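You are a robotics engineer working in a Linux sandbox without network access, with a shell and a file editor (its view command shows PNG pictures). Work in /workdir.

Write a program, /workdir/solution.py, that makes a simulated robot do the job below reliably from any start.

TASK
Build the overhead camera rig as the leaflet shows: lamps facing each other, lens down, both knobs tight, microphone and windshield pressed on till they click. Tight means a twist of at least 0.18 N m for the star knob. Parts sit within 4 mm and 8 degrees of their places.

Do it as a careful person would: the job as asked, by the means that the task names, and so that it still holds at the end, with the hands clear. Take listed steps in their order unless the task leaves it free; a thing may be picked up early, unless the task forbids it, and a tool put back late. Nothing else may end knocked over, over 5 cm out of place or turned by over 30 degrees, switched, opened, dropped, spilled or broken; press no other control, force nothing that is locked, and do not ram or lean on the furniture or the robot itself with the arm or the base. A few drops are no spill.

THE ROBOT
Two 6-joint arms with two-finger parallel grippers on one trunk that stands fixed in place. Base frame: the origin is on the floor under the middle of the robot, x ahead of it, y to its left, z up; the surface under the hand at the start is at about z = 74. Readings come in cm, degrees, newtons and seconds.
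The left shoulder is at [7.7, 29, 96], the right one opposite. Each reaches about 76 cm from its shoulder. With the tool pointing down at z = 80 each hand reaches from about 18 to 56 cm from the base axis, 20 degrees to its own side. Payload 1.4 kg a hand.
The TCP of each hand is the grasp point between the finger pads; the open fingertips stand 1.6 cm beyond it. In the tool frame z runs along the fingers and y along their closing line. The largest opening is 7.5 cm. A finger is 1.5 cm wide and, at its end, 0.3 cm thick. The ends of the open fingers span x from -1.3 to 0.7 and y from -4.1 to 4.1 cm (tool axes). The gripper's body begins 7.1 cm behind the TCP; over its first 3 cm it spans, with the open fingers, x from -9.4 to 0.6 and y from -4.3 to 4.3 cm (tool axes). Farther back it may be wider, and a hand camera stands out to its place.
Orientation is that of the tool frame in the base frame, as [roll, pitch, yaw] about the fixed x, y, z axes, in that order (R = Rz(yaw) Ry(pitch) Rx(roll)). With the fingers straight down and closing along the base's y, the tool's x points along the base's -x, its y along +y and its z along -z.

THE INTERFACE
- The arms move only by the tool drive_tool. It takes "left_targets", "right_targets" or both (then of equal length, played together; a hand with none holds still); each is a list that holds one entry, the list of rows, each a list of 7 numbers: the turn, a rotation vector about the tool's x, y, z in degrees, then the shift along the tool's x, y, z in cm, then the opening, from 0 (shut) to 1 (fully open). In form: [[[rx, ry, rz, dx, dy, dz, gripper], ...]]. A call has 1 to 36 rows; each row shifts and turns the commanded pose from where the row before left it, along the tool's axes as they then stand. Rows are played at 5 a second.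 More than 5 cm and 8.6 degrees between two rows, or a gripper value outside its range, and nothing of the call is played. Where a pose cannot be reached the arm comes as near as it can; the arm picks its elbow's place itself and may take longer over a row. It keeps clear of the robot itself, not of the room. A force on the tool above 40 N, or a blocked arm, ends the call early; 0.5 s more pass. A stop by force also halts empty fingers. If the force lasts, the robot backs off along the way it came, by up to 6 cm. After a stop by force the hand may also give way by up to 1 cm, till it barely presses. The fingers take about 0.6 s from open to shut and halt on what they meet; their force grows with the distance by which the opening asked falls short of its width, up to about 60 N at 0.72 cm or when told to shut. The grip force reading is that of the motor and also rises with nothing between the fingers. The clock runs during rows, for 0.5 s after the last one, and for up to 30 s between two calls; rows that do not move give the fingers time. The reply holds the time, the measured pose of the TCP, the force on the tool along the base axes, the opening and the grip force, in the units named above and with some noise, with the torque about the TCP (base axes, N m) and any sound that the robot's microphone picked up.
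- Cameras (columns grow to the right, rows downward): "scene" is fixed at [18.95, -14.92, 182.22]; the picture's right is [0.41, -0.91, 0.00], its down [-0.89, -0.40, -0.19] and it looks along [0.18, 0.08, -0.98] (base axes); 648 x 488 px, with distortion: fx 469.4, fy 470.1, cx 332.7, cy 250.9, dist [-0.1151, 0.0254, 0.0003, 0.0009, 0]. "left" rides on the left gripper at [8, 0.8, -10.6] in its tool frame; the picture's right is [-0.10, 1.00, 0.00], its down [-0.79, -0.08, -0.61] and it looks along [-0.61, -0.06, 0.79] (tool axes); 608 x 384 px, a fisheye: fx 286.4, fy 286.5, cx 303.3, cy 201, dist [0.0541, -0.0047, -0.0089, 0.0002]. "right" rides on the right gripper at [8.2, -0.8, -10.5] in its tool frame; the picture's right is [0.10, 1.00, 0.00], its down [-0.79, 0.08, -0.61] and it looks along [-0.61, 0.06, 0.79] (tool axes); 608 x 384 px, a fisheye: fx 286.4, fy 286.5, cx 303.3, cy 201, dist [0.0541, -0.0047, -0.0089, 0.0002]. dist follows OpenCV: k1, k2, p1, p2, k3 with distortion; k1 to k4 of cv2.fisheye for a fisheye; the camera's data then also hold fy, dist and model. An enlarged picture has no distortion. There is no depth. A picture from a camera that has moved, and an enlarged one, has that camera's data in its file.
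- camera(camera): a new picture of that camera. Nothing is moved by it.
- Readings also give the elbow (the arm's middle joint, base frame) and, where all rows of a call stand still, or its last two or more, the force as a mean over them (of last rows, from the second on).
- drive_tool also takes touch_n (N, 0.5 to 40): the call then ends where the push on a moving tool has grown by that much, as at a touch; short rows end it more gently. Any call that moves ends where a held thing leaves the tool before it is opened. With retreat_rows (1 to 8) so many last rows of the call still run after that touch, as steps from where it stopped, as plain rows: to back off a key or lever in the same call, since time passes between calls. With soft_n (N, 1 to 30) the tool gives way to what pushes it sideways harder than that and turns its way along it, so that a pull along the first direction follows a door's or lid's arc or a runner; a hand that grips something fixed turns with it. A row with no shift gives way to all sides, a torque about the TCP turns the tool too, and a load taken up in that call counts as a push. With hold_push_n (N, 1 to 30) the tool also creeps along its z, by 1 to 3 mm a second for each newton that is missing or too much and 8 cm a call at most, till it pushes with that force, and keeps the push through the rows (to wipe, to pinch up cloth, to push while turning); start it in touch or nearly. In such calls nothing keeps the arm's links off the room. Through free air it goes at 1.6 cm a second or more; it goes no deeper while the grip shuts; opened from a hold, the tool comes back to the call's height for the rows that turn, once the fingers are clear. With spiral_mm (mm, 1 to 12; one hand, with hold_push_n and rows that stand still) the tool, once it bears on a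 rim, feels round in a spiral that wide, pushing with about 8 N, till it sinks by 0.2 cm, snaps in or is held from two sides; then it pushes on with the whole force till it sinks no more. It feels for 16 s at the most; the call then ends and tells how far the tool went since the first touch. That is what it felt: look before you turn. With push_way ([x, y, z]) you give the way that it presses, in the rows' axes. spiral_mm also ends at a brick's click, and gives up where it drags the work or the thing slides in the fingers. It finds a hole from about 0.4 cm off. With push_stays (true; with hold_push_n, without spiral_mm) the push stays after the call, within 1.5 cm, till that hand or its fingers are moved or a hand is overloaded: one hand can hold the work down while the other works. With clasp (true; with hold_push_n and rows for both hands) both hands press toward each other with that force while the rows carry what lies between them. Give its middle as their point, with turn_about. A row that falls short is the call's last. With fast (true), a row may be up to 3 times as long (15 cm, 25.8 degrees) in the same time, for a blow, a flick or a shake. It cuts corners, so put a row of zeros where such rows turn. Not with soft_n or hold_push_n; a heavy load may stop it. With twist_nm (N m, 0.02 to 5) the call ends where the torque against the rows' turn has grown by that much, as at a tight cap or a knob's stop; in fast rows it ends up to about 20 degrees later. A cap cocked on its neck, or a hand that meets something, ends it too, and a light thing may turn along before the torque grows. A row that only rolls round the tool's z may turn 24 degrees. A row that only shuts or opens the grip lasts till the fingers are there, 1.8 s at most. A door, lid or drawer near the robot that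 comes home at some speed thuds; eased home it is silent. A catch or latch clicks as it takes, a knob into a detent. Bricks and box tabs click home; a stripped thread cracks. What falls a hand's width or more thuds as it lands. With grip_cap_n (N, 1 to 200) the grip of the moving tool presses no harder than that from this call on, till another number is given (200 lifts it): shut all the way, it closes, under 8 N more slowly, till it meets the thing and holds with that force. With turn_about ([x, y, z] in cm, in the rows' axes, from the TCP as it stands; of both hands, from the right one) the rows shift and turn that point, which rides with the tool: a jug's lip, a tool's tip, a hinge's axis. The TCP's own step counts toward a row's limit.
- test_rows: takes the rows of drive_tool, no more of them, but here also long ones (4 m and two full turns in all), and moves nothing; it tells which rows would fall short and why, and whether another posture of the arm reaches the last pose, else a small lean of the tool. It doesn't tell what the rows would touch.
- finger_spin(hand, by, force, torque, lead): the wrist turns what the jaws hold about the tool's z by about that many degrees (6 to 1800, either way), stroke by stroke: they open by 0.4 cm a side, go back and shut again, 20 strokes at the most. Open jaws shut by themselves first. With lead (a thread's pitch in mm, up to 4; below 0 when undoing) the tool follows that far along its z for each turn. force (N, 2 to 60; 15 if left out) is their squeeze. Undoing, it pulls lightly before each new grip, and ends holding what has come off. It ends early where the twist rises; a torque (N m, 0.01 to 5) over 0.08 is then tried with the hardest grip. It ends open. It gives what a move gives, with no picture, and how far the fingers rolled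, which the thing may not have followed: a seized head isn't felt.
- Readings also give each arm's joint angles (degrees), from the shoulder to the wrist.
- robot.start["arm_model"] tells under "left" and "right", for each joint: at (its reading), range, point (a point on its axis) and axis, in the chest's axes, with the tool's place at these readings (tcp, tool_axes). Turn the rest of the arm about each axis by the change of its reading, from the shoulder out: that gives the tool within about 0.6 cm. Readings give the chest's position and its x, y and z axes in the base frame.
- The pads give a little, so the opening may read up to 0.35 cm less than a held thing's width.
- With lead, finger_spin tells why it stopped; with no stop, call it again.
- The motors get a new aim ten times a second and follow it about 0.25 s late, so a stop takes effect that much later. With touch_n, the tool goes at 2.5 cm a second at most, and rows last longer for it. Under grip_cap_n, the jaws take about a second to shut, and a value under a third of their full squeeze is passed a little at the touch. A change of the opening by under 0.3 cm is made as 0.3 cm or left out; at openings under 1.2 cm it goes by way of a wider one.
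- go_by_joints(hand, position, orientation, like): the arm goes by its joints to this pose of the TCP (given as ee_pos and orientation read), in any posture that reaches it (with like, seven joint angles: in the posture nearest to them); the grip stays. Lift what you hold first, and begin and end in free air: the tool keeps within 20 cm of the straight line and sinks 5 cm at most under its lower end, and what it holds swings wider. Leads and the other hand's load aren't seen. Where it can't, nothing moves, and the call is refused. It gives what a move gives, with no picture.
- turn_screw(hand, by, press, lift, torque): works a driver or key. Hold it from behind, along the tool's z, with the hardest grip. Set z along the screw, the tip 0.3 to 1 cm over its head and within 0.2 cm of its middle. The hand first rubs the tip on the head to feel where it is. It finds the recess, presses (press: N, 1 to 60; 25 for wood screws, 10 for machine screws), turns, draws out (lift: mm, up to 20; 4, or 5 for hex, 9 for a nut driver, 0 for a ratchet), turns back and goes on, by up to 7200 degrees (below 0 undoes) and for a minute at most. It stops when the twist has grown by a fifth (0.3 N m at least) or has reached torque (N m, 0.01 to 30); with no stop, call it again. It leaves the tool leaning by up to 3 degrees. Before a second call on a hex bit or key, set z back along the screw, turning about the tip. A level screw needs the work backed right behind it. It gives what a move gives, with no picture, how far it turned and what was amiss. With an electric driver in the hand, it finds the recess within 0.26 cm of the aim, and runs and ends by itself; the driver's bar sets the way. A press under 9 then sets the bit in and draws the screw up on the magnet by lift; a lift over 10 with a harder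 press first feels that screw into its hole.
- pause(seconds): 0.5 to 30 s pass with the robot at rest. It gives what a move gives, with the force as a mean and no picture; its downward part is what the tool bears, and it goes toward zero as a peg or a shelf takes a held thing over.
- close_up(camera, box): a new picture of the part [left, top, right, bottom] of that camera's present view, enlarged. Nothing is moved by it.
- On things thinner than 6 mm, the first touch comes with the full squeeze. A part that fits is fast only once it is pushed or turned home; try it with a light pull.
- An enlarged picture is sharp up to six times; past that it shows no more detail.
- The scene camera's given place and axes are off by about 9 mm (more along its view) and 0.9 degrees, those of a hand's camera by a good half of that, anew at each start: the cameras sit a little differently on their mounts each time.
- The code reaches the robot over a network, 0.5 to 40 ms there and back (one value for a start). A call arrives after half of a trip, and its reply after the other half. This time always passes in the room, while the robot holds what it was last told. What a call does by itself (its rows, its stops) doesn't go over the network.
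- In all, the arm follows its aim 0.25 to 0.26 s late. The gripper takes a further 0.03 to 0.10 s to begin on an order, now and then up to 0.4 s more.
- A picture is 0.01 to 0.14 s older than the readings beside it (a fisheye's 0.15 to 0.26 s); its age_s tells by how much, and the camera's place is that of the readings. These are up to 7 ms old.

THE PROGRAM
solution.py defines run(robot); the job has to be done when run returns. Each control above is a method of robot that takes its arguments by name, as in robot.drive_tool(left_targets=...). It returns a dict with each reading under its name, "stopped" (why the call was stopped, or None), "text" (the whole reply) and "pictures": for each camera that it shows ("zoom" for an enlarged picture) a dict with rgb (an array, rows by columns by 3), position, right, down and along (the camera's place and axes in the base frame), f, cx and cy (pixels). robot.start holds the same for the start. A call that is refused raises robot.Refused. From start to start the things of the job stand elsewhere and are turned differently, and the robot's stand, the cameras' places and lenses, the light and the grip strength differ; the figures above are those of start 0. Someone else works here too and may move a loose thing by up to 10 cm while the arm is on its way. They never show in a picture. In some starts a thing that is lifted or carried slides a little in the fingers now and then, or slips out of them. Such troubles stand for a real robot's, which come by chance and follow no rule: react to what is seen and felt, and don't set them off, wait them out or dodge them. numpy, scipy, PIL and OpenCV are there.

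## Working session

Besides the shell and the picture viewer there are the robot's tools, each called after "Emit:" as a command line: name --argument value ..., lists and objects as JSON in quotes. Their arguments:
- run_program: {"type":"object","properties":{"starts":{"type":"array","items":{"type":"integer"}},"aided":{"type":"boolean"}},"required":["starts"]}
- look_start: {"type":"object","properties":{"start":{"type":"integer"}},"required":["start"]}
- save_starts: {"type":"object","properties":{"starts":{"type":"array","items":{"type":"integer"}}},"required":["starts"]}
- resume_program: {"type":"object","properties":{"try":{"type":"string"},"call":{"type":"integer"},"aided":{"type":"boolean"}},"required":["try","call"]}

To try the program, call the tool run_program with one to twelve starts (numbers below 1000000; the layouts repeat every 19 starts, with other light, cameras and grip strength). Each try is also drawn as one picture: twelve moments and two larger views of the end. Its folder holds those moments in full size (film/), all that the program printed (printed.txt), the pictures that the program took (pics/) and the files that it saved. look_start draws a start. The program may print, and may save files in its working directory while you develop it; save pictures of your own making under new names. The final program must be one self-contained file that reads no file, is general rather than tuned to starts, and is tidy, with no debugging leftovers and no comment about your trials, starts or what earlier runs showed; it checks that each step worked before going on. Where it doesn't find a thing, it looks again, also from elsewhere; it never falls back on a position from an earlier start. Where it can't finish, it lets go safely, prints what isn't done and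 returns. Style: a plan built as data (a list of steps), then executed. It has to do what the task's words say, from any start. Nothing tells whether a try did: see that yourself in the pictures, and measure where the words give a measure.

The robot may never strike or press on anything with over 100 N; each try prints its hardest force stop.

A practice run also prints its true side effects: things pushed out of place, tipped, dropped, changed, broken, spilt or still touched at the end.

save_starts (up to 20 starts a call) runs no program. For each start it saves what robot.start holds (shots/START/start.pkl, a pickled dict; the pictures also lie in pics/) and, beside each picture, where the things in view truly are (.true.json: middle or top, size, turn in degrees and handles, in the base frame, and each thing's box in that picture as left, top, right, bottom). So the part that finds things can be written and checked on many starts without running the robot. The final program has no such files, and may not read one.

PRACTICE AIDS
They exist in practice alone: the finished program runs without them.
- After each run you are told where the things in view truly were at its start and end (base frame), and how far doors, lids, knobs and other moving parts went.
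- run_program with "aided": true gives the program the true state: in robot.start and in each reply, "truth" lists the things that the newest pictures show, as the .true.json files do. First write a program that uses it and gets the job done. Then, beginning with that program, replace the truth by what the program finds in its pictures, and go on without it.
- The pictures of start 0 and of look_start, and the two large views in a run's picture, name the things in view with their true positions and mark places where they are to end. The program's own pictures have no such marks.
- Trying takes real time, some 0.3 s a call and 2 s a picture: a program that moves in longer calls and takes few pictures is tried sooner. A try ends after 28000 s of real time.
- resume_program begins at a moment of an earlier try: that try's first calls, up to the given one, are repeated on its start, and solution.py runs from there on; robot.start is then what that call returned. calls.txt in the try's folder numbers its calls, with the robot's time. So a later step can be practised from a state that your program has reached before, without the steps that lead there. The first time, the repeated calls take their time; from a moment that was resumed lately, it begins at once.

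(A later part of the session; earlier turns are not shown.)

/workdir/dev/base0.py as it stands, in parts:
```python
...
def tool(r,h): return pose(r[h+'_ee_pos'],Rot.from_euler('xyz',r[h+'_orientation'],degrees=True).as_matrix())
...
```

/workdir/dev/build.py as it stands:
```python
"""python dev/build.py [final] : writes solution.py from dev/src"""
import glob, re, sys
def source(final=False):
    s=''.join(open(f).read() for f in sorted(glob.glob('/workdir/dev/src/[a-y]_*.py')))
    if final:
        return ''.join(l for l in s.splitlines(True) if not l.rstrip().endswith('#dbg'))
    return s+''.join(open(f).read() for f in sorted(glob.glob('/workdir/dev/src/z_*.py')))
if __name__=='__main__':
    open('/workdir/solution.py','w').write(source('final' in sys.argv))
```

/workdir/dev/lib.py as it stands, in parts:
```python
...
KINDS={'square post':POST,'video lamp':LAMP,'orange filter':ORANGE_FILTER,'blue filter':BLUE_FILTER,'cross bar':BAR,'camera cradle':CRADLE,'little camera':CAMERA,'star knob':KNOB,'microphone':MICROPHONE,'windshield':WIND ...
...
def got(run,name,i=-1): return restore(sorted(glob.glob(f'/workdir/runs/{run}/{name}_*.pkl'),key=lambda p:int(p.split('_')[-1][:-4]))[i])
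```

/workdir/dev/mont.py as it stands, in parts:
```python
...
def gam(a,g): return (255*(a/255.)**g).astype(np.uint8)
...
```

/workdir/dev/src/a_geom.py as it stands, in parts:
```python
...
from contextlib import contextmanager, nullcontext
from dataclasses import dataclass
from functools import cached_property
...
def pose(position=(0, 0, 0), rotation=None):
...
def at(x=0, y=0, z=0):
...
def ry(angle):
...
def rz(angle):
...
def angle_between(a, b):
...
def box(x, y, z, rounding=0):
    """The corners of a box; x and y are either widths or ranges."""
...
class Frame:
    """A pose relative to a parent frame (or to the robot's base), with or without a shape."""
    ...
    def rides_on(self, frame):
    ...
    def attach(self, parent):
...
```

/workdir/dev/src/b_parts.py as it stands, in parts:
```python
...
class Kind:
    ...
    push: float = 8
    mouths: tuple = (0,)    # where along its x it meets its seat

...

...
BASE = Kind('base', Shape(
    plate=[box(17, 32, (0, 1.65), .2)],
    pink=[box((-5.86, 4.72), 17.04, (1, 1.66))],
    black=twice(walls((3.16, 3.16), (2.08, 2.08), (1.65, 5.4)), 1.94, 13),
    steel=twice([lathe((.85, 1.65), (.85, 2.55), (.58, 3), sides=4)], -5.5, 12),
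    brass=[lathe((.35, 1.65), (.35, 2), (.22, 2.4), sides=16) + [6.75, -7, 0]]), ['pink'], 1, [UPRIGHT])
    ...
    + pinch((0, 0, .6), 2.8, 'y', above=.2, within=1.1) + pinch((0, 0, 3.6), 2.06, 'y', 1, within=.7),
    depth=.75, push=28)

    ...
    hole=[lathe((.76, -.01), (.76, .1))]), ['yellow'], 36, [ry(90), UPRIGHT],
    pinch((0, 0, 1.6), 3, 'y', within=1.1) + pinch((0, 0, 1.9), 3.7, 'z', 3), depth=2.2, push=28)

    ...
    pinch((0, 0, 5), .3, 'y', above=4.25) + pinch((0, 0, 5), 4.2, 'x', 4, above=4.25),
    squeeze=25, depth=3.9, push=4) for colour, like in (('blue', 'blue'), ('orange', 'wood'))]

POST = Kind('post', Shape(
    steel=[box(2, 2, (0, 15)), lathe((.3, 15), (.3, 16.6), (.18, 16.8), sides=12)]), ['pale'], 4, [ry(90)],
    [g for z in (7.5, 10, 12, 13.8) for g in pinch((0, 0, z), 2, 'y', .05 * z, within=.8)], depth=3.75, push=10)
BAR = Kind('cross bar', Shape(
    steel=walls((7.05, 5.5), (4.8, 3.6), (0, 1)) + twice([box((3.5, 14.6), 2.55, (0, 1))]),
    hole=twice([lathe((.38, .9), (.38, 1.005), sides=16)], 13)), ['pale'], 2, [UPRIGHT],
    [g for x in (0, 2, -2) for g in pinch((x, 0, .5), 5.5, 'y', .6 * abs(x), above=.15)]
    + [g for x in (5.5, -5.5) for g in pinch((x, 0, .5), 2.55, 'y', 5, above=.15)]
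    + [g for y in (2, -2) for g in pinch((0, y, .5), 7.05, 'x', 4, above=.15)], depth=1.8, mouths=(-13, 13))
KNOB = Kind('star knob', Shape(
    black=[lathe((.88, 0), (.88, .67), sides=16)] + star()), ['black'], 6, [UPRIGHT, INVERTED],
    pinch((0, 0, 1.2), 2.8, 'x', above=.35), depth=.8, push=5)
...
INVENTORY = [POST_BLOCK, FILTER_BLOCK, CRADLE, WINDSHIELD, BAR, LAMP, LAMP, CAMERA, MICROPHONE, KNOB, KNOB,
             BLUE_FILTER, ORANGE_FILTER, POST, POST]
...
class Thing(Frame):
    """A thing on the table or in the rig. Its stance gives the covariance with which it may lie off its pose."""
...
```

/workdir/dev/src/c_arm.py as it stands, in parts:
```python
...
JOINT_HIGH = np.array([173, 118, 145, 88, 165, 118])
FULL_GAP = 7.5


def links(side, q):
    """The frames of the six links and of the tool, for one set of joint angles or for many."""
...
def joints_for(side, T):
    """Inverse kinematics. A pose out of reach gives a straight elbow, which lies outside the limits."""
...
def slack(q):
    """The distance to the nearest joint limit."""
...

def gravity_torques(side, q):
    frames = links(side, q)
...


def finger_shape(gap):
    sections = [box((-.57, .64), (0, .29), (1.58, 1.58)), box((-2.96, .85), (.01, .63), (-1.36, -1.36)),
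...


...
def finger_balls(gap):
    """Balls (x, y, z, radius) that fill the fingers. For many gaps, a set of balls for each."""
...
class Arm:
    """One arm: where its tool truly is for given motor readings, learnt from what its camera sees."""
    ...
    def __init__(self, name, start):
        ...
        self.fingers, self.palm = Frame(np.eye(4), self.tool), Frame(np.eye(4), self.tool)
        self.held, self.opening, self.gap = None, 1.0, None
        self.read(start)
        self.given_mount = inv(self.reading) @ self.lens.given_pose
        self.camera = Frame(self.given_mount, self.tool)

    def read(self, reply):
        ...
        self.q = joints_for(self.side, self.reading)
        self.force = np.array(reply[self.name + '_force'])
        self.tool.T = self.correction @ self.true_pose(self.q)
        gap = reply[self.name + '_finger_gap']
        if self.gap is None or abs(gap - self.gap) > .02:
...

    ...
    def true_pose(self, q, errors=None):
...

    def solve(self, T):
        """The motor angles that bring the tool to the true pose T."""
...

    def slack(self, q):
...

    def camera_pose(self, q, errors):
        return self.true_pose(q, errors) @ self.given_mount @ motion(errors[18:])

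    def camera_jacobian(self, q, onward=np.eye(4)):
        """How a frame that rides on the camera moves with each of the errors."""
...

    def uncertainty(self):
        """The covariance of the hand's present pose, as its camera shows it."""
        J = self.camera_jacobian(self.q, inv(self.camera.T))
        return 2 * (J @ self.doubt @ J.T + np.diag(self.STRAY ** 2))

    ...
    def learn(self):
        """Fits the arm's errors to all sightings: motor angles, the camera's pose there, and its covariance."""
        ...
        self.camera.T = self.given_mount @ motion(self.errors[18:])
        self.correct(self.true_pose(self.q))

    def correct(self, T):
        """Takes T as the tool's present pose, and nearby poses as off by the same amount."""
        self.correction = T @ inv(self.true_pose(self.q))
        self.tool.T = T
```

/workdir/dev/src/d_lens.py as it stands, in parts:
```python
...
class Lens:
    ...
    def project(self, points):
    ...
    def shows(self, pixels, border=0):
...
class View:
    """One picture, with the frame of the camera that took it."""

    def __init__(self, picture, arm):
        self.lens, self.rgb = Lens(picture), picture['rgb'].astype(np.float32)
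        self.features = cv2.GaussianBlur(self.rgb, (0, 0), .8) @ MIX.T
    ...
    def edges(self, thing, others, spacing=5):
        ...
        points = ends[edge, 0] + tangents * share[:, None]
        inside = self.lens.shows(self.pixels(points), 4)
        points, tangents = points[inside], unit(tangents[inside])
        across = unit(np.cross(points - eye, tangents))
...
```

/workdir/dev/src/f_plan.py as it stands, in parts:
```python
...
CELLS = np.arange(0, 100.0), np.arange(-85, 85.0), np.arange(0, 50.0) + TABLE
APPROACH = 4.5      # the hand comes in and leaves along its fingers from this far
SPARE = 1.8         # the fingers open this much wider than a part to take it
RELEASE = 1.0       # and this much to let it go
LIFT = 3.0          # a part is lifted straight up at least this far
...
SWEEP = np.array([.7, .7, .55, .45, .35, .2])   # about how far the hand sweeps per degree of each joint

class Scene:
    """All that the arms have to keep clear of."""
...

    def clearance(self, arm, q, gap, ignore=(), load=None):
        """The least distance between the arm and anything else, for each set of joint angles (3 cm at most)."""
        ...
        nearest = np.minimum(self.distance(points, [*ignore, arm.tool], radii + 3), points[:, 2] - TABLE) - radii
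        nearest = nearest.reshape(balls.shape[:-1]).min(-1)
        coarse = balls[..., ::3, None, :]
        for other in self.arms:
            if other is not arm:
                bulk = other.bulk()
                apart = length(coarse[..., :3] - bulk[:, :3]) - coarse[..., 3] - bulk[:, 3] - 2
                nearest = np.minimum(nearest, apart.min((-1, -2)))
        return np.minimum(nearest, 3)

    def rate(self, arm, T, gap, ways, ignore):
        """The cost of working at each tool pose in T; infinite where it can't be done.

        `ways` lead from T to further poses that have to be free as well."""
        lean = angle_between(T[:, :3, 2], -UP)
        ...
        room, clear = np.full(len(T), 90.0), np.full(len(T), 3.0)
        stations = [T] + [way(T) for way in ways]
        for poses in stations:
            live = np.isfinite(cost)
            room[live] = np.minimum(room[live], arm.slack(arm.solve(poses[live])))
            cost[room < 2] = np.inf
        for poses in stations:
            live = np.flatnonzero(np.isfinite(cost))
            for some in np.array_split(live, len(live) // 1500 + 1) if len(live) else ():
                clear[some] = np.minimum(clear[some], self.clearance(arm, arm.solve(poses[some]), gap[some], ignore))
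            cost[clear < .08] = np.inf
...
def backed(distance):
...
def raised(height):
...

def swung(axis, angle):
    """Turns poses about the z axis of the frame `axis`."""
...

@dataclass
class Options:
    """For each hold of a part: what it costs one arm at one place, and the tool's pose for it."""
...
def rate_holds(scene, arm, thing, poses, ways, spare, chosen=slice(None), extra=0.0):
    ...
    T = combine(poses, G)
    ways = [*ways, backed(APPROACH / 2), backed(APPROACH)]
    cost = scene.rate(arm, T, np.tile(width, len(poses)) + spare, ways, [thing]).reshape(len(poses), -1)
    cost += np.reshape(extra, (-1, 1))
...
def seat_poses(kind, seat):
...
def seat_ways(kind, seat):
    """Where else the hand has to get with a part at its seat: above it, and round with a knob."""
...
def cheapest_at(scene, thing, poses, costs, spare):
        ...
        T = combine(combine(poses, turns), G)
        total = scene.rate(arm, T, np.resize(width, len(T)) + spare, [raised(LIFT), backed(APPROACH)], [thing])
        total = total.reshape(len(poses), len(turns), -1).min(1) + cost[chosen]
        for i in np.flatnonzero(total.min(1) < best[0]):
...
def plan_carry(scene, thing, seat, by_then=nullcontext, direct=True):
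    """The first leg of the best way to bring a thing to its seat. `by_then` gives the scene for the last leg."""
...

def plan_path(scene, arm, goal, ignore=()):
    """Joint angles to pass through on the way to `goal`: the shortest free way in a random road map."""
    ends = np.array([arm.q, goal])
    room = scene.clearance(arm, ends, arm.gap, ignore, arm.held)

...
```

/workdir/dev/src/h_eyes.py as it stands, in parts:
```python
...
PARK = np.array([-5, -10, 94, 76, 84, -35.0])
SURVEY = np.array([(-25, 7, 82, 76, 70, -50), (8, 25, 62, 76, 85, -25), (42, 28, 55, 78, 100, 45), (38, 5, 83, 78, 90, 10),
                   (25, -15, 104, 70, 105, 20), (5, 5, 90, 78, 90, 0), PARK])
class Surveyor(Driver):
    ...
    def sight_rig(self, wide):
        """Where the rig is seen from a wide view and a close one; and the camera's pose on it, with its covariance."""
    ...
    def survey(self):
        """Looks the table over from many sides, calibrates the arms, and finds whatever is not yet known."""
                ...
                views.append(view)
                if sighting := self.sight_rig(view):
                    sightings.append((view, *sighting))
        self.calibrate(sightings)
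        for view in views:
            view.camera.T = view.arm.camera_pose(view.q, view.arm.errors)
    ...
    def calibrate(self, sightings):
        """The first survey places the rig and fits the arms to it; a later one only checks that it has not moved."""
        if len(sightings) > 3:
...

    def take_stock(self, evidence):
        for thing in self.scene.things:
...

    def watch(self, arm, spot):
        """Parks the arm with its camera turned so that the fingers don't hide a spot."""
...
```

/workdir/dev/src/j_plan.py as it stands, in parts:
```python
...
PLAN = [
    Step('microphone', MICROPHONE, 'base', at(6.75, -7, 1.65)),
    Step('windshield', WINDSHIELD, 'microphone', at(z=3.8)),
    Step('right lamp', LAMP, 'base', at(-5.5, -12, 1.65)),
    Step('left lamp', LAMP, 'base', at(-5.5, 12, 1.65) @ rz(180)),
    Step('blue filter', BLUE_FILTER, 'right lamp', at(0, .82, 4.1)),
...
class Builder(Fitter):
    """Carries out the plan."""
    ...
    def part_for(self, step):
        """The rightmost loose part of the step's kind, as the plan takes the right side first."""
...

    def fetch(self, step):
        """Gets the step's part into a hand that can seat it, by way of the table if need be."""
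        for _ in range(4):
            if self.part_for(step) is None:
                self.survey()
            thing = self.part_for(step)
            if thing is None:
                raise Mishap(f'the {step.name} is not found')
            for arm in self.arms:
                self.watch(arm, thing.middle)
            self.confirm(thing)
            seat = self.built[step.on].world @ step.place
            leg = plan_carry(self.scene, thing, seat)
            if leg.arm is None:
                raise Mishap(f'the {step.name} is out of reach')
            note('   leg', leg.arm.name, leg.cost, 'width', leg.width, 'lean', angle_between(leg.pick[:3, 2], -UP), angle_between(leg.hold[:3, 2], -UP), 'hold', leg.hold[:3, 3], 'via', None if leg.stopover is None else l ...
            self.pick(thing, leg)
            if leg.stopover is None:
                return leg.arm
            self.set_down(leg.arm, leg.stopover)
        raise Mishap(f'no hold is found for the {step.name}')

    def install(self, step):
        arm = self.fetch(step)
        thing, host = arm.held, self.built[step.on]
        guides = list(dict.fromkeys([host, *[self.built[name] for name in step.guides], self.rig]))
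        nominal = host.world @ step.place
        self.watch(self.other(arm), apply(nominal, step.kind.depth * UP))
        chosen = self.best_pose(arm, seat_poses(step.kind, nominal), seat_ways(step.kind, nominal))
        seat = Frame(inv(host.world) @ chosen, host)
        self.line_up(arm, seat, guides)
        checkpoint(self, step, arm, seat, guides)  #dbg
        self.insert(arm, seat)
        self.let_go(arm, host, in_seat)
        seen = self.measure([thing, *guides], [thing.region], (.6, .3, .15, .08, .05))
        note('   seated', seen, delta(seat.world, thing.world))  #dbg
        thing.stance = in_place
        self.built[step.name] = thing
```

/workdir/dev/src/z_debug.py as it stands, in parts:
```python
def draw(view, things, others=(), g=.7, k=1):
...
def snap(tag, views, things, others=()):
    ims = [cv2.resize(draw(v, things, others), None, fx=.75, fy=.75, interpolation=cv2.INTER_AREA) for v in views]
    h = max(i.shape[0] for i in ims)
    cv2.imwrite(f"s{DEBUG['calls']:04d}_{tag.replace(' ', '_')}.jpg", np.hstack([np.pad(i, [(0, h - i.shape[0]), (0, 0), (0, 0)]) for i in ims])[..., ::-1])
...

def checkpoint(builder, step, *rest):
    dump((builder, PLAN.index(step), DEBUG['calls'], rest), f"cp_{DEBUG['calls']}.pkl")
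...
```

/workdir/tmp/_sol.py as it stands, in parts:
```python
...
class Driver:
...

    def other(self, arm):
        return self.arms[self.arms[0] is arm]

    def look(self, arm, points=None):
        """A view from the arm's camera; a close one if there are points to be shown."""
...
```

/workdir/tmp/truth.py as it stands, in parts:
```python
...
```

```bash
cd /workdir && python - <<'E'
import re
def sub(path, old, new, count=1):
    p='dev/src/'+path; s=open(p).read()
    assert old in s, (path, old[:60])
    open(p,'w').write(s.replace(old,new,count))

# ---- arm
sub('c_arm.py','FULL_GAP = 7.5\n','''STIFFNESS = np.radians([80, 80, 80, 10, 10, 10])        # N m per degree by which a joint is held off its aim
FRICTION = np.array([.15, .25, .3, .3, .35, .3])        # how far each joint trails its aim in free air
FULL_GAP = 7.5
''')
s=open('dev/src/c_arm.py').read()
a=s.index('def gravity_torques'); b=s.index('def finger_shape')
s=s[:a]+'''def torques(side, frames, point, force):
    """The torques that a force at a point puts on the joints of these links."""
    axes = [(2, -side), (1, 1), (1, 1), (1, 1), (2, side), (0, -side)]
    return np.stack([sign * (np.cross(point - T[..., :3, 3], force) * T[..., :3, axis]).sum(-1) / 100
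                     for T, (axis, sign) in zip(frames, axes)], -1)


def gravity_torques(side, q):
    frames = links(side, q)
    masses = [(1.47, (0, 0, 13)), (.98, (12, 0, 5.4)), (.47, (5, 0, 5)), (.4, (2, 0, 0)), (.75, (8.5, 0, -.3))]
    total, moment, weight = np.zeros(np.shape(q)), 0, 0
    for j in range(5, 0, -1):
        mass, centre = masses[j - 1]
        moment, weight = moment + mass * apply(frames[j], centre), weight + mass
        axis, sign = joint_axes(side)[j]
        lever = moment - weight * frames[j][..., :3, 3]
        total[..., j] = sign * (np.cross(lever, -.0981 * UP) * frames[j][..., :3, axis]).sum(-1)
    return total


'''+s[b:]
s=s.replace('''def torques(side, frames, point, force):
    """The torques that a force at a point puts on the joints of these links."""
    axes = [(2, -side), (1, 1), (1, 1), (1, 1), (2, side), (0, -side)]
    return np.stack([sign * (np.cross(point - T[..., :3, 3], force) * T[..., :3, axis]).sum(-1) / 100
                     for T, (axis, sign) in zip(frames, axes)], -1)
''','''def joint_axes(side):
    """For each link: about which of its axes it turns, and which way."""
    return [(2, -side), (1, 1), (1, 1), (1, 1), (2, side), (0, -side)]


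def joint_torques(side, q, point, force, twist):
    """The torques that exert a force at a point, and a twist about the vertical."""
    return np.array([sign * (np.cross(point - T[:3, 3], force) / 100 + twist * UP) @ T[:3, axis]
                     for T, (axis, sign) in zip(links(side, q), joint_axes(side))])
''')
s=s.replace('''        self.held, self.opening, self.gap = None, 1.0, None
        self.read(start)
''','''        self.held, self.opening, self.gap = None, 1.0, None
        self.aim, self.lead = None, np.zeros(6)     # the motors' aim as a pose, and how far friction keeps it ahead
        self.located = False                        # whether the hand's pose has been seen since it last travelled
        self.read(start)
''')
s=s.replace('''        self.force = np.array(reply[self.name + '_force'])
        self.tool.T = self.correction @ self.true_pose(self.q)
''','''        self.force = np.array(reply[self.name + '_force'])  #dbg
        self.torque = np.array(reply[self.name + '_torque'])
        if self.aim is None or reply.get('stopped'):
            self.aim = self.reading
        ahead = joints_for(self.side, self.aim) - self.q
        self.lead = np.clip(ahead, -FRICTION, FRICTION)
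        self.strain = STIFFNESS * (ahead - self.lead)
        self.tool.T = self.correction @ self.bent_pose()
''')
s=s.replace('''    def solve(self, T):''','''    def bent_pose(self):
        """The tool's present pose by the model, with the arm bent by what it presses on."""
        return self.true_pose(self.q - self.errors[12:18] * self.strain)

    def feel_free(self):
        """Takes it that the hand touches nothing, so that only friction keeps the joints from their aim."""
        self.aim, self.strain = links(self.side, self.q + self.lead)[-1], np.zeros(6)
        self.tool.T = self.correction @ self.bent_pose()

    def solve(self, T):''')
s=s.replace("        self.correct(self.true_pose(self.q))\n","        self.correct(self.bent_pose())\n")
s=s.replace("self.correction = T @ inv(self.true_pose(self.q))","self.correction = T @ inv(self.bent_pose())")
s=s.replace('''    def camera_pose(self, q, errors):''','''    def screen(self):
        """Balls that fill what of the arm may hide things from the other arm's camera, but for the fingers."""
        fingers = len(finger_balls(self.gap))
        return np.vstack([self.balls(self.q, self.gap)[fingers:], self.bulk()[:3]])

    def camera_pose(self, q, errors):''')
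open('dev/src/c_arm.py','w').write(s)

# ---- lens
sub('d_lens.py','''@dataclass
class Edges:''','''def screened(eye, points, balls):
    """Whether any of the balls lies between the eye and each point."""
    rays, centres = points - eye, balls[:, :3] - eye[..., None, :]
    along = ((centres * rays[..., None, :]).sum(-1) / (rays ** 2).sum(-1)[..., None]).clip(0, 1)
    return (length(centres - along[..., None] * rays[..., None, :]) < balls[:, 3]).any(-1)


@dataclass
class Edges:''')
sub('d_lens.py','''    def __init__(self, picture, arm):
''','''    def __init__(self, picture, arm, screen):
        self.screen = screen
''')
sub('d_lens.py','''"""One picture, with the frame of the camera that took it."""''','''"""One picture, with the frame of the camera that took it and the balls that fill the other arm."""''')
sub('d_lens.py','''        inside = self.lens.shows(self.pixels(points), 4)
''','''        inside = self.lens.shows(self.pixels(points), 4) & ~screened(eye, points, self.screen)
''')

# ---- plan
sub('f_plan.py','''def swung(axis, angle):''','''def standoff(shape, holds, gap):
    """How far the open hand has to back off from each hold of a shape to be well clear of it."""
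    distances = APPROACH + 1.5 * np.arange(5)
    balls = finger_balls(np.minimum(gap, FULL_GAP))
    clear = [(shape.distance(apply(backed(d)(holds), balls[..., :3])) - balls[..., 3]).min(-1) > 1.2 for d in distances[:-1]]
    return distances[np.argmax(clear + [np.ones_like(clear[0])], axis=0)]


def ways_out(shape, holds, gap, count):
    """The ways by which `count` tool poses, which repeat these holds of a shape, are reached and left."""
    distance = np.resize(standoff(shape, holds, gap), count)
    return [backed(distance / 2), backed(distance)]


def swung(axis, angle):''')
sub('f_plan.py','APPROACH = 4.5      # the hand comes in and leaves along its fingers from this far','APPROACH = 4.5      # the hand comes in and leaves along its fingers from at least this far')
sub('f_plan.py','''    ways = [*ways, backed(APPROACH / 2), backed(APPROACH)]
''','''    ways = ways + ways_out(thing.shape, G, width + spare, len(T))
''')
sub('f_plan.py','''        total = scene.rate(arm, T, np.resize(width, len(T)) + spare, [raised(LIFT), backed(APPROACH)], [thing])
''','''        ways = [raised(LIFT), ways_out(thing.shape, G, width + spare, len(T))[1]]
        total = scene.rate(arm, T, np.resize(width, len(T)) + spare, ways, [thing])
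''')
sub('f_plan.py','''        nearest = nearest.reshape(balls.shape[:-1]).min(-1)
        coarse = balls[..., ::3, None, :]
        for other in self.arms:
            if other is not arm:
                bulk = other.bulk()
                apart = length(coarse[..., :3] - bulk[:, :3]) - coarse[..., 3] - bulk[:, 3] - 2
                nearest = np.minimum(nearest, apart.min((-1, -2)))
        return np.minimum(nearest, 3)
''','''        nearest = nearest.reshape(balls.shape[:-1]).min(-1)
        return np.minimum(nearest, np.minimum(apart(balls, self.other(arm).bulk()) - 2, 3) if other_arm else 3)
''')
sub('f_plan.py','''    def clearance(self, arm, q, gap, ignore=(), load=None):''','''    def other(self, arm):
        return self.arms[self.arms[0] is arm]

    def clearance(self, arm, q, gap, ignore=(), load=None, other_arm=True):''')
sub('f_plan.py','''self.clearance(arm, arm.solve(poses[some]), gap[some], ignore))''','''room_at(poses[some], gap[some]))''')
sub('f_plan.py','''        stations = [T] + [way(T) for way in ways]
''','''        stations = [T] + [way(T) for way in ways]

        def room_at(poses, gaps):
            return self.clearance(arm, arm.solve(poses), gaps, ignore, other_arm=False)

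''')
sub('f_plan.py','''        `ways` lead from T to further poses that have to be free as well."""''','''        `ways` lead from T to further poses that have to be free as well. The other arm will make room."""''')
sub('f_plan.py','''class Scene:''','''def apart(balls, bulk):
    """Roughly, the least distance between each set of balls and an arm's bulk."""
    balls = balls[..., ::3, None, :]
    return (length(balls[..., :3] - bulk[:, :3]) - balls[..., 3] - bulk[:, 3]).min((-1, -2))


class Scene:''')
open('dev/src/f_plan.py','a').write('''

def plan_lookout(scene, arm, points):
    """Joint angles from which the arm's camera has a good view of some points, well away from the other arm."""
    other, spot = scene.other(arm), points.mean(0)
    q = np.random.default_rng(0).uniform([-35, -30, 50, -10, 50, -80], [70, 50, 135, 82, 130, 80], (30000, 6))
    q = np.vstack([arm.q, q])
    cameras = arm.camera_pose(q, arm.errors)
    off_centre = arm.lens.project(apply(inv(cameras), spot)) - arm.lens.centre + [0, 95]
    sight = cameras[:, :3, 3] - spot
    merit = 30 / np.maximum(length(sight), 22) - length((q - arm.q) * SWEEP) / 250
    if length(other.tool.T[:3, 3] - spot) < 20:
        merit *= .3 + length(np.cross(unit(sight), unit(other.camera.world[:3, 3] - spot)))
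    fitting = np.flatnonzero((np.abs(off_centre) < [160, 45]).all(1) & (cameras[:, 2, 3] > TABLE + 16))
    balls = arm.balls(q[fitting], arm.gap)
    low = (balls[..., 2] - balls[..., 3]).min(1) < TABLE + 11
    fitting = fitting[~low & (apart(balls, other.bulk()) > 7) & (arm.slack(q[fitting]) > 5)]
    fitting = fitting[np.argsort(-merit[fitting])[:400]]
    fitting = fitting[scene.clearance(arm, q[fitting], arm.gap) > 2.9]
    if not len(fitting):
        return None
    eyes = cameras[fitting, None, :3, 3]
    lines = points + np.arange(2, 16, 1.5)[:, None, None, None] * unit(eyes - points)
    blocked = (scene.distance(lines.reshape(-1, 3), [other.tool], 1) < 0).reshape(lines.shape[:-1]).any(0)
    blocked |= screened(eyes, points, np.vstack([other.balls(other.q, other.gap), other.screen()]))
    merit = merit[fitting] * (1.05 - blocked.mean(1)) ** 2
    note('   lookout', arm.name, len(fitting), merit.max(), 1 - blocked.mean(1)[merit.argmax()], length(sight[fitting[merit.argmax()]]), level=2)  #dbg
    return q[fitting[merit.argmax()]]
''')
E
cat > dev/src/g_robot.py <<'E'


# ------------------------------------------------------------------------------------- robot

class Driver:
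    """Moves the arms and takes pictures."""

    def __init__(self, robot):
        self.robot = robot
        self.arms = [Arm(name, robot.start) for name in ('left', 'right')]
        self.scene = Scene(self.arms)
        self.clicks = 0

    def play(self, arm, aims, **options):
        """Gives the motors one aim for each row. Tells why they were stopped, if they were."""
        for some in np.array_split(np.array(aims), (len(aims) + 35) // 36):
            rows = []
            for aim in some:
                step = delta(arm.aim, aim)
                shift, turning = step[:3].round(2), step[3:].round(1)
                arm.aim = arm.aim @ motion([*shift, *turning])
                rows.append(np.r_[turning, shift, arm.opening].tolist())
            reply = self.robot.drive_tool(**{arm.name + '_targets': [rows]}, **options)
            self.clicks += reply['text'].count('snap')
            for each in self.arms:
                each.read(reply)
            if reply['stopped']:
                return reply['stopped']
        return None

    def follow(self, arm, angles, pace, **options):
        """Leads the motors' aim through a close series of joint angles, at most `pace` cm a row, and rests there."""
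        angles = np.vstack([joints_for(arm.side, arm.aim), angles])
        poses = links(arm.side, angles)[-1]
        steps = delta(poses[:-1], poses[1:])
        rows = np.r_[0, np.cumsum(np.maximum(length(steps[:, :3]) / pace, length(steps[:, 3:]) / min(8, 3 * pace)))]
        stops = np.r_[np.linspace(0, rows[-1], int(rows[-1]) + 2)[1:], rows[-1], rows[-1]]
        angles = np.stack([np.interp(stops, rows, joint) for joint in angles.T], -1)
        return self.play(arm, links(arm.side, angles)[-1], **options)

    def glide(self, arm, angles, pace):
        """Moves through free air, with each joint's aim as far ahead as its friction needs."""
        arm.feel_free()
        last = angles[-1] - angles[-20]
        if stopped := self.follow(arm, angles + np.where(np.abs(last) > FRICTION / 8, FRICTION * np.sign(last), arm.lead), pace):
            raise Mishap('the arm was stopped: ' + stopped)

    def travel(self, arm, goal):
        """Brings the arm to the joint angles `goal` by a free way."""
        for _ in range(3):
            if length((arm.q - goal) * SWEEP) < 1.2:
                return
            arm.correct(arm.bent_pose())
            arm.located = False
            path = plan_path(self.scene, arm, goal)
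            self.glide(arm, np.vstack([np.linspace(a, b, 60) for a, b in zip(path, path[1:])]), 4)
            arm.feel_free()
        raise Mishap('the arm does not get there')

    def line(self, arm, T):
        """Joint angles along the straight line from the tool to the true pose T."""
        return arm.solve(arm.tool.T @ motion(np.linspace(0, 1, 20)[:, None] * delta(arm.tool.T, T)))

    def slide(self, arm, T, pace=1.0):
        arm.feel_free()
        self.glide(arm, self.line(arm, T), pace)

    def settle(self, arm, T, tolerance=.05, pace=1.0):
        """Slides to T, and then makes up for what the soft joints leave over."""
        for _ in range(4):
            self.slide(arm, T, pace)
            arm.feel_free()
            miss = T[:3, 3] - arm.tool.T[:3, 3]
            note('      settle', miss * 10, length(delta(T, arm.tool.T)[3:]), arm.force, level=3)  #dbg
            if length(miss * [1, 1, .3]) < tolerance and length(delta(T, arm.tool.T)[3:]) < 10 * tolerance:
                break

    def bear(self, arm, T, point, force, twist=0.0):
        """The motors' aim with which the tool, held at the true pose T, presses down at a point."""
        q = arm.solve(T)
        return q + joint_torques(arm.side, q, point, -force * UP, twist) * (1 / STIFFNESS + arm.errors[12:18])

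    def press(self, arm, T, point, force):
        """Presses straight down. Aiming the tool lower instead would make the soft wrist shove sideways."""
        way = arm.solve(raised(-1)(T)) - arm.solve(T)
        aim = self.bear(arm, T, point, force) + np.where(np.abs(way) > .15, FRICTION * np.sign(way), arm.lead)
        return self.follow(arm, np.linspace(joints_for(arm.side, arm.aim), aim, 20), 1.2)

    def relax(self, arm):
        """Takes the strain off the arm where it stands."""
        for _ in range(2):
            if np.abs(arm.strain / STIFFNESS).max() > .5:
                self.follow(arm, np.linspace(joints_for(arm.side, arm.aim), arm.solve(arm.tool.T), 20), 2.5)

    def open_to(self, arm, gap):
        arm.opening = min(gap / FULL_GAP, 1.0)
        self.play(arm, [arm.aim])

    def shut(self, arm, force):
        arm.opening = 0.0
        self.play(arm, [arm.aim] * 3, grip_cap_n=force)

    def look(self, arm, points=None):
        """A view from the arm's camera; a close one if there are points to be shown."""
        screen = self.scene.other(arm).screen()
        if points is None:
            return View(self.robot.camera(camera=arm.name)['pictures'][arm.name], arm, screen)
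        pixels = arm.pixels(points)
        middle, half = (pixels.min(0) + pixels.max(0)) / 2, np.clip(np.ptp(pixels, axis=0).max() / 2, 45, 185)
        middle = np.clip(middle, half, arm.lens.size - half)
        region = np.r_[middle - half, middle + half].astype(int).tolist()
        return View(self.robot.close_up(camera=arm.name, box=region)['pictures']['zoom'], arm, screen)
E
grep -n "stopped" runs/010_start26/log.txt | head -3; sed -n 178,186p runs/010_start26/calls.txt | cut -c1-200
```

```text
224:[183 202s]    >> stops so far: 1, the hardest at 48 N | stopped in row 1 (right hand): the force on the tool passed its limit at 48 N (the readings are from after the stop); the commanded pose is now the measured one
178 192.0 s drive_tool
179 193.2 s drive_tool
180 194.3 s drive_tool
181 197.7 s drive_tool
182 201.2 s drive_tool
183 202.0 s drive_tool
184 203.7 s drive_tool
185 203.7 s close_up
186 203.8 s close_up
```

```bash
cd /workdir && grep -c "plan_lookout" dev/src/f_plan.py && grep -c "def feel_free" dev/src/c_arm.py && grep -c "def press" dev/src/g_robot.py && grep -c screened dev/src/d_lens.py && python dev/build.py && python -c "import runpy; runpy.run_path('solution.py')" && echo ok
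```

```text
1
1
1
2
ok
```

```bash
cd /workdir && python - <<'E'
def sub(path, old, new, count=1):
    p='dev/src/'+path; s=open(p).read()
    assert old in s, (path, old[:60])
    open(p,'w').write(s.replace(old,new,count))
s=open('dev/src/h_eyes.py').read()
a=s.index('    def watch(self'); 
s=s[:a]+'''    def bodies(self):
        return self.scene.things + [part for arm in self.arms for part in (arm.fingers, arm.palm)]

    def reach(self, arm, T):
        """Brings the tool to the true pose T, once the other arm has made room."""
        other = self.scene.other(arm)
        arm.correct(arm.bent_pose())
        for rest in (PARK, SURVEY[0]):
            self.travel(other, rest)
            if apart(arm.balls(arm.solve(T), arm.gap, arm.held), other.bulk()) > 6:
                break
        self.travel(arm, arm.solve(T))

    def watch(self, arm, points):
        """Brings the arm to where its camera has a good view of the points, if there is such a place."""
        q = plan_lookout(self.scene, arm, points)
        if q is not None:
            self.travel(arm, q)

    def locate(self, view):
        """Corrects a hand's pose by what a wide view shows of the rig, and refines the arm's calibration."""
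        arm, view = view.arm, copy(view).freeze()
        prior = {view.camera: 6 * arm.uncertainty(np.eye(4))}
        result = fit([view], [self.rig], self.bodies(), prior, (1.4, .8, .4, .2, .1))
        note('   locate', arm.name, result.support[self.rig], delta(arm.tool.T, view.camera.T @ inv(arm.camera.T)), level=2)  #dbg
        if result.support[self.rig] > .55:
            arm.sightings.append((arm.q, view.camera.T, result.covariance(view.camera)))
            arm.learn()
            arm.correct(view.camera.T @ inv(arm.camera.T))
        arm.located = True

    def shown_to(self, arm, regions):
        """Those of the regions that lie in the open before the arm's camera."""
        eye, screen = arm.camera.world[:3, 3], self.scene.other(arm).screen()
        return [points for points in regions if arm.lens.shows(arm.pixels(points.mean(0)), 20)
                and length(points.mean(0) - eye) < 50 and not screened(eye, points, screen).all()]

    def measure(self, things, regions, reaches, poses=None):
        """Fits things, and the hands' poses, to views of some regions. Tells whether the first thing is seen."""
        thing, things, views = things[0], list(dict.fromkeys([*things, self.rig])), []
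        for arm in self.arms:
            if self.shown_to(arm, regions):
                views.append(self.look(arm))
                if not arm.located:
                    self.locate(views[-1])
                views += [self.look(arm, points) for points in self.shown_to(arm, regions)]
        if not views:
            return False
        priors = {view.arm.tool: view.arm.uncertainty(inv(view.arm.camera.T)) for view in views}
        priors.update({other: other.stance(other) for other in things[1:] if other.stance})
        before = {frame: frame.T for frame in (thing, *priors)}
        result, _ = best_fit(views, things, self.bodies(), priors, reaches, poses or [thing.T])
        note('   measure', thing.kind.name, np.array([result.clearest[t] for t in things]), 'moved', delta(before[thing], thing.T), *[f'{a.name} {delta(before[a.tool], a.tool.T)}' for a in self.arms if a.tool in before], level=2)  #dbg
        snap(thing.kind.name, views, things, self.bodies())  #dbg
        if result.clearest[thing] < .5:
            for frame, T in before.items():
                frame.T = T
            return False
        for arm in self.arms:
            arm.correct(arm.tool.T)
        return True

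    def lose(self, thing):
        """Forgets a thing, and all that stands on it, so that it is searched for anew."""
        self.scene.things = [other for other in self.scene.things if not other.rides_on(thing)]
        for arm in self.arms:
            if arm.held is thing:
                arm.held = None

    def confirm(self, thing):
        """Looks closely whether a loose thing is still where it was, and refines its pose."""
        things = [thing] + [thing.parent] * (thing.parent is not None)
        if not self.measure(things, [thing.region], (1, .5, .25, .12, .06), [thing.T, *thing.rivals]):
            self.lose(thing.parent if thing.stance is in_slot else thing)
            raise Mishap(f'the {thing.kind.name} is no longer where it was')
        thing.rivals = []
'''
a=s.index('        """The first survey places the rig'); b=s.index('    def take_stock')
s=s[:a]+'''        """Places the rig, which stands fixed, and fits the arms to it."""
        if len(sightings) < 4:
            raise Mishap('the base of the rig is not found')
        x, y, yaw = np.median([(*T[:2, 3], np.arctan2(T[1, 0], T[0, 0])) for _, T, _, _ in sightings], 0)
        self.rig = Thing(BASE, at(x, y, TABLE) @ rz(np.degrees(yaw)))
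        self.scene.things.append(self.rig)
        for _ in range(3):
            self.rig.T = at(*-np.mean([arm.errors[:2] for arm in self.arms], 0)) @ self.rig.T
            for arm in self.arms:
                arm.sightings = [(view.q, self.rig.T @ relative, covariance)
                                 for view, _, relative, covariance in sightings if view.arm is arm]
                arm.learn()
        for arm in self.arms:  #dbg
            note(arm.name, len(arm.sightings), arm.errors, np.abs([delta(arm.camera_pose(q, arm.errors), T) for q, T, _ in arm.sightings]).max(0))  #dbg
        note('rig', self.rig.T[:2, 3], np.degrees(self.rig.T[1, 0]))  #dbg

'''+s[b:]
s=s.replace('''                if sighting := self.sight_rig(view):
                    sightings.append((view, *sighting))
        self.calibrate(sightings)
''','''                if self.rig is None and (sighting := self.sight_rig(view)):
                    sightings.append((view, *sighting))
        if self.rig is None:
            self.calibrate(sightings)
''')
open('dev/src/h_eyes.py','w').write(s)
sub('c_arm.py','''    def uncertainty(self):
        """The covariance of the hand's present pose, as its camera shows it."""
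        J = self.camera_jacobian(self.q, inv(self.camera.T))''','''    def uncertainty(self, onward):
        """The covariance of the present pose of a frame that rides on the camera."""
        J = self.camera_jacobian(self.q, onward)''')
sub('a_geom.py','from dataclasses','from copy import copy\nfrom dataclasses')
sub('f_plan.py','def plan_path(scene, arm, goal, ignore=()):','def plan_path(scene, arm, goal):')
sub('f_plan.py','arm.gap, ignore, arm.held)','arm.gap, load=arm.held)',2)
sub('b_parts.py','squeeze=25, depth=3.9, push=4','squeeze=25, depth=3.9, push=9')
sub('b_parts.py','    mouths: tuple','    clicks: bool = False\n    mouths: tuple')
sub('b_parts.py','depth=.75, push=28','depth=.75, push=30, clicks=True')
sub('b_parts.py','depth=2.2, push=28','depth=2.2, push=30, clicks=True')
E
cat > dev/src/i_hands.py <<'E'


class Fitter(Surveyor):
    """Takes parts, sets them down and puts them in their seats."""

    def grasp(self, thing, leg):
        arm, grasp, was = leg.arm, inv(thing.world) @ leg.pick, thing.middle
        self.open_to(arm, leg.width + SPARE)
        self.reach(arm, backed(standoff(thing.shape, leg.hold, leg.width + SPARE))(leg.pick))
        self.confirm(thing)
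        if length(thing.middle - was) > 1.2:
            raise Mishap(f'the {thing.kind.name} has shifted')
        self.settle(arm, thing.world @ grasp, .09, 1.5)
        self.shut(arm, thing.kind.squeeze)
        note('   shut', arm.gap, 'for', leg.width)  #dbg
        if abs(arm.gap - leg.width + .1) > min(.5, .7 * leg.width):
            self.withdraw(arm, thing, leg.width + SPARE)
            raise Mishap(f'the fingers missed the {thing.kind.name}')
        arm.held, thing.parent, thing.T, thing.stance = thing, arm.tool, inv(leg.hold), in_hand

    def lift(self, arm, height=LIFT):
        self.relax(arm)
        self.slide(arm, raised(height)(arm.tool.T))

    def check_hold(self, arm, guides=(), regions=None, reaches=(.8, .4, .2, .1, .05)):
        """Measures how the part sits in the hand, along with the things that it is to be lined up with."""
        thing = arm.held
        things, regions = [thing, *guides], regions or [thing.region]
        swivels = [at(z=dz) @ ry(angle) @ thing.T for angle in (0, 15, -15, 30, -30) for dz in (0, 1)]
        if arm.gap < .1 or not (self.measure(things, regions, reaches)
                                or self.measure(things, regions, (1.5, .8, .4, .2, .1, .05), swivels)):
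            raise Mishap(f'the {thing.kind.name} is not seen in the hand')

    def best_pose(self, arm, poses, ways):
        """Of like poses for the held part, the one that suits the arm best."""
        thing, gap = arm.held, arm.gap + RELEASE
        ways = ways + ways_out(thing.shape, inv(thing.T), gap, len(poses))
        cost = self.scene.rate(arm, poses @ inv(thing.T), gap, ways, [thing])
        note('   best pose', cost.min())  #dbg
        if np.isinf(cost.min()):
            raise Mishap(f'the {thing.kind.name} cannot be put there as it is held')
        return poses[cost.argmin()]

    def withdraw(self, arm, thing, gap):
        self.open_to(arm, gap)
        self.slide(arm, backed(standoff(thing.shape, inv(thing.world) @ arm.tool.T, gap))(arm.tool.T), 1.5)

    def let_go(self, arm, parent, stance):
        self.relax(arm)
        thing, arm.held = arm.held, None
        thing.attach(parent)
        thing.stance = stance
        self.withdraw(arm, thing, arm.gap + RELEASE + .15)

    def set_down(self, arm, place):
        thing = arm.held
        place = self.best_pose(arm, place @ thing.kind.symmetries, [raised(LIFT)])
        self.reach(arm, raised(LIFT)(place) @ inv(thing.T))
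        self.check_hold(arm)
        self.settle(arm, raised(.4)(place) @ inv(thing.T), .1)
        self.press(arm, raised(-.15)(place) @ inv(thing.T), thing.middle, .5)
        self.let_go(arm, None, on_table)
        thing.T = place

    def sight_seat(self, arm, seat, guides, reaches=(.4, .15, .06, .04)):
        """Measures the held part against its seat, and gives the shift and the turn by which it is off."""
        kind = arm.held.kind
        top = delta(seat.world, arm.held.world)[2] + min(kind.shape.high[2], 9)
        regions = [apply(seat.world @ at(x), box(6, 6, (kind.depth - 2, top))) for x in kind.mouths]
        self.check_hold(arm, guides, regions, reaches)
        return delta(seat.world, arm.held.world)

    def line_up(self, arm, seat, guides):
        """Brings the held part just over its seat by sight. `seat` is a frame on the thing that takes the part."""
        thing = arm.held
        for height in (1.1, .7, .5, .5):
            self.settle(arm, raised(thing.kind.depth + height)(seat.world) @ inv(thing.T), .04)
            miss = self.sight_seat(arm, seat, guides)
            note('   line up', height, miss - [0, 0, thing.kind.depth + height, 0, 0, 0])  #dbg
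            if length(miss[:2]) < .06 and length(miss[3:]) < .7:
                break

    def sink(self, arm, seat, limit, floor=0.0):
        """Lowers the held part along its seat's axis towards a floor, pressing as hard as needed up to a limit."""
        thing, force, clicks = arm.held, 0.0, self.clicks
        height = delta(seat.world, thing.world)[2]
        for _ in range(30):
            goal = max(height - (.2 if force else 1), floor - .1)
            stopped = self.press(arm, raised(goal)(seat.world) @ inv(thing.T), seat.world[:3, 3], force)
            was, height = height, delta(seat.world, thing.world)[2]
            note('     sink', force, delta(seat.world, thing.world), arm.force, level=2)  #dbg
            if stopped or self.clicks > clicks or (floor and height < floor + .15):
                break
            if was - height < .2 or height < .1:
                if force >= limit or (force and height < .1 and limit < 20):
                    break
                force = min(1.5 * force + 2, limit)
        self.relax(arm)

    def insert(self, arm, seat, guides):
        """Seats the held part. If it lands on the rim, it is lifted and tried a little to one side."""
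        kind, clicks = arm.held.kind, self.clicks
        nudges = [at()] + [rz(a) @ at(r) @ rz(-a) for r in (.08, .16) for a in (0, 120, 240, 60, 180, 300)]
        for nudge in nudges:
            aim = Frame(seat.T @ nudge, seat.parent)
            self.line_up(arm, aim, guides)
            self.sink(arm, aim, 2, max(kind.depth - .9, .01))
            miss = self.sight_seat(arm, seat, guides)
            note('   entered', miss)  #dbg
            if miss[2] < kind.depth - .25 and length(miss[:2]) < .3:
                checkpoint(self, arm, seat, guides)  #dbg
                self.sink(arm, seat, kind.push)
                miss = self.sight_seat(arm, seat, guides)
                note('   sunk', miss, self.clicks - clicks)  #dbg
                if miss[2] < min(.4, kind.depth - .3) or self.clicks > clicks:
                    return
            self.lift(arm, kind.depth + 1.1 - miss[2])
        raise Mishap(f'the {kind.name} does not go into its seat')

    def inspect(self, thing, seat, guides):
        """Whether a part that has been let go sits in its seat. If it is seen anywhere near, its pose is updated."""
        poses = [seat.T, seat.T @ at(z=.5), thing.T]
        if not self.measure([thing, *guides], [thing.region], (.5, .25, .12, .06), poses):
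            self.lose(thing)
            return False
        miss = delta(seat.world, thing.world)
        note('   seated', miss)  #dbg
        return length(miss[:3]) < .25 and length(miss[3:5 if thing.kind.round else 6]) < 4
E
python - <<'E'
s=open('/workdir/dev/src/j_plan.py').read()
a=s.index('    def fetch(self, step)')
s=s[:a]+'''    def fetch(self, step):
        """Gets the step's part into a hand that can seat it, by way of the table if need be."""
        for _ in range(4):
            if self.part_for(step) is None:
                self.survey()
            thing = self.part_for(step)
            if thing is None:
                raise Mishap(f'the {step.name} is not found')
            near = self.arms[int(thing.middle[1] < 0)]
            self.travel(self.scene.other(near), PARK)
            self.watch(near, thing.region)
            self.confirm(thing)
            seat = self.built[step.on].world @ step.place
            leg = plan_carry(self.scene, thing, seat)
            if leg.arm is None:
                raise Mishap(f'the {step.name} is out of reach')
            note('   leg', leg.arm.name, leg.cost, 'width', leg.width, 'lean', angle_between(leg.pick[:3, 2], -UP), angle_between(leg.hold[:3, 2], -UP), 'hold', leg.hold[:3, 3], 'via', None if leg.stopover is None else leg.stopover[:3, 3])  #dbg
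            height = LIFT + (thing.kind.depth if thing.stance is in_seat else 0)
            self.grasp(thing, leg)
            self.lift(leg.arm, height)
            if leg.stopover is None:
                return leg.arm
            self.set_down(leg.arm, leg.stopover)
        raise Mishap(f'no hold is found for the {step.name}')

    def install(self, step):
        arm, kind = self.fetch(step), step.kind
        thing, host = arm.held, self.built[step.on]
        guides = [host, *[self.built[name] for name in step.guides]]
        nominal = host.world @ step.place
        chosen = self.best_pose(arm, seat_poses(kind, nominal), seat_ways(kind, nominal))
        seat = Frame(inv(host.world) @ chosen, host)
        self.reach(arm, raised(kind.depth + 2.3)(chosen) @ inv(thing.T))
        mouths = np.vstack([apply(chosen @ at(x), box(2.5, 2.5, (kind.depth, kind.depth + 2.5))) for x in kind.mouths])
        self.watch(self.scene.other(arm), mouths)
        self.sight_seat(arm, seat, guides, (.8, .4, .2, .1, .05))
        checkpoint(self, arm, seat, guides)  #dbg
        if kind is KNOB: raise Mishap('stop')  #dbg
        self.insert(arm, seat, guides)
        self.let_go(arm, host, in_seat)
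        if not self.inspect(thing, seat, guides):
            raise Mishap(f'the {step.name} does not sit right')
        thing.stance = in_place
        self.built[step.name] = thing
'''
open('/workdir/dev/src/j_plan.py','w').write(s)
p='/workdir/dev/src/z_debug.py'; s=open(p).read()
a=s.index('def checkpoint')
s=s[:a]+'''def checkpoint(builder, *rest):
    dump((builder, DEBUG.get('step'), DEBUG['calls'], rest), f"cp_{DEBUG['calls']}.pkl")
    note('   checkpoint', level=3)
'''
s=s.replace("""    ims = [cv2.resize(draw(v, things, others), None, fx=.75, fy=.75, interpolation=cv2.INTER_AREA) for v in views]
""","""    ims = [draw(v, things, others) for v in views]
    ims = [cv2.resize(im, None, fx=384 / im.shape[0], fy=384 / im.shape[0], interpolation=cv2.INTER_AREA) for im in ims]
""")
open(p,'w').write(s)
E
cat > dev/src/y_exp.py <<'E'


def run(robot):
    b = Builder(Counter(robot))
    b.survey()
    b.built['base'] = b.rig
    for DEBUG['step'], step in enumerate(PLAN):
        checkpoint(b)
        note('==', step.name)
        try:
            b.install(step)
        except Mishap as e:
            note('MISHAP', e)
            if any(a.held for a in b.arms) or step.kind in (POST, BAR): return
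        except KeyError:
            pass
E
python dev/build.py; cat > tmp/t3.py <<'E'
exec(open('/workdir/dev/lib.py').read())
for k in set(INVENTORY):
    if len(k.grasps):
        G,w,_=k.holds; print(k.name,np.unique(standoff(k.shape,G,w+SPARE),return_counts=True),standoff(k.shape,G[0],w[0]+SPARE))
b,_,_,_=restore('/workdir/runs/010_start26/cp_430.pkl')
th=b.part_for(PLAN[7]); t=time.time()
for a in b.arms: print(plan_lookout(b.scene,a,th.region),time.time()-t)
leg=plan_carry(b.scene,th,b.rig.world@PLAN[7].place); print(leg.cost,leg.arm.name,time.time()-t)
d=standoff(th.shape,leg.hold,leg.width+SPARE); print(d); leg.arm.gap=3.8
print(plan_path(b.scene,leg.arm,leg.arm.solve(backed(d)(leg.pick))),time.time()-t)
E
OMP_NUM_THREADS=1 python tmp/t3.py
```

```text
cradle (array([4.5, 6. ]), array([94, 50])) 4.5
cross bar (array([4.5, 6. , 7.5, 9. ]), array([309,  13,  19,   2])) 4.5
blue filter (array([4.5, 6. , 7.5]), array([106,  14,  24])) 7.5
camera (array([4.5, 6. ]), array([97, 47])) 4.5
microphone (array([4.5, 6. ]), array([170,   2])) 4.5
lamp (array([ 4.5,  6. ,  7.5,  9. , 10.5]), array([393,  72,  10,   2,   2])) 4.5
star knob (array([4.5]), array([72])) 4.5
post (array([ 4.5,  6. ,  7.5, 10.5]), array([183,  26,  10,   2])) 10.5
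orange filter (array([4.5, 6. , 7.5]), array([106,  14,  24])) 7.5
windshield (array([4.5]), array([73])) 4.5
[0 0s]    lookout left 328 0.64 0.88 30.91
[ 43.96   7.23 124.55  16.64 129.89  23.7 ] 0.18222665786743164
[0 0s]    lookout right 382 0.53 0.75 27.79
[ 56.6   36.23  87.44  12.66 122.34  20.9 ] 0.36229419708251953
2.304852979549881 left 0.4742417335510254
7.5
[[ -4.69  -9.94  93.87  75.85  60.33 -34.37]
 [ 15.39  33.69  73.97  54.53  92.16   2.99]] 0.47967076301574707
```

```bash
cd /workdir && cat > tmp/t4.py <<'E'
exec(open('/workdir/dev/lib.py').read())
views=got('010_start26','survey',0)
ims=[]
for v in views:
    im=gam(v.rgb.astype(np.uint8)) if 0 else v.rgb.astype(np.uint8).copy()
    im[v.classes[...,-1]==0]//=3
    ims.append(cv2.resize(im,None,fx=.6,fy=.6,interpolation=cv2.INTER_AREA))
ims+= [ims[0]*0]*2
cov=np.zeros((len(FLOOR_PLAN[0]),len(FLOOR_PLAN[1])))
P=grid(*FLOOR_PLAN,[TABLE+1])[:,:,0]
for v in views:
    px=v.pixels(P); cov+=v.lens.shows(px)*(sample(v.classes,px)[...,-1]>128)*(length(P-v.camera.world[:3,3])<48)
print(cov[::8,::12].astype(int)); print(FLOOR_PLAN[0][::8],FLOOR_PLAN[1][::12])
cv2.imwrite('/workdir/tmp/a.png',np.vstack([np.hstack(ims[i:i+4]) for i in range(0,16,4)])[...,::-1])
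allp=np.array([t['centre'] for s in range(19) for t in truth(s) if t['name'] in KINDS]); print(allp.min(0),allp.max(0))
E
OMP_NUM_THREADS=1 python tmp/t4.py
```

```text
[[0 0 0 0 0 0 0 0 0 0 0 0 0 1 0 0 0 0 0 0 0 0 0]
 [0 0 0 0 0 0 0 0 0 1 0 1 0 1 1 0 0 0 0 0 0 0 0]
 [0 0 0 0 0 0 0 0 0 2 0 2 4 1 1 2 0 0 0 0 0 0 0]
 [0 0 0 0 0 0 0 0 2 3 1 5 6 5 2 2 1 0 0 0 0 0 0]
 [0 0 0 1 1 1 1 2 3 2 3 6 6 5 2 3 3 1 1 1 1 1 0]
 [0 0 0 1 2 2 2 4 5 4 4 5 6 5 4 5 5 4 2 2 1 1 0]
 [0 0 0 1 1 2 4 6 7 5 4 4 4 5 5 5 7 5 4 2 1 1 0]
 [0 0 0 0 1 3 4 5 7 6 6 5 3 6 6 6 6 5 4 3 1 0 0]
 [0 0 0 1 2 3 3 2 5 6 5 3 2 3 5 6 5 3 3 3 3 0 0]
 [0 0 1 1 1 2 2 2 2 3 3 3 2 3 3 3 2 2 2 2 1 1 0]
 [0 0 1 1 1 1 1 1 1 1 2 2 2 3 1 1 1 1 1 1 1 1 1]
 [0 0 0 0 0 1 1 1 1 1 1 0 0 0 1 1 1 1 1 1 0 0 0]
 [0 0 0 0 1 1 1 1 1 1 0 0 0 0 0 1 1 1 1 1 1 0 0]
 [0 0 0 0 0 0 1 1 1 0 0 0 0 0 0 0 1 1 1 0 0 0 0]
 [0 0 0 0 0 0 0 0 0 0 0 0 0 0 0 0 0 0 0 0 0 0 0]
 [0 0 0 0 0 0 0 0 0 0 0 0 0 0 0 0 0 0 0 0 0 0 0]
 [0 0 0 0 0 0 0 0 0 0 0 0 0 0 0 0 0 0 0 0 0 0 0]
 [0 0 0 0 0 0 0 0 0 0 0 0 0 0 0 0 0 0 0 0 0 0 0]]
[15. 19. 23. 27. 31. 35. 39. 43. 47. 51. 55. 59. 63. 67. 71. 75. 79. 83.] [-72. -66. -60. -54. -48. -42. -36. -30. -24. -18. -12.  -6.   0.   6.  12.  18.  24.  30.  36.  42.  48.  54.  60.]
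[ 21.7 -61.4  74.5] [77.3 51.6 83. ]
```

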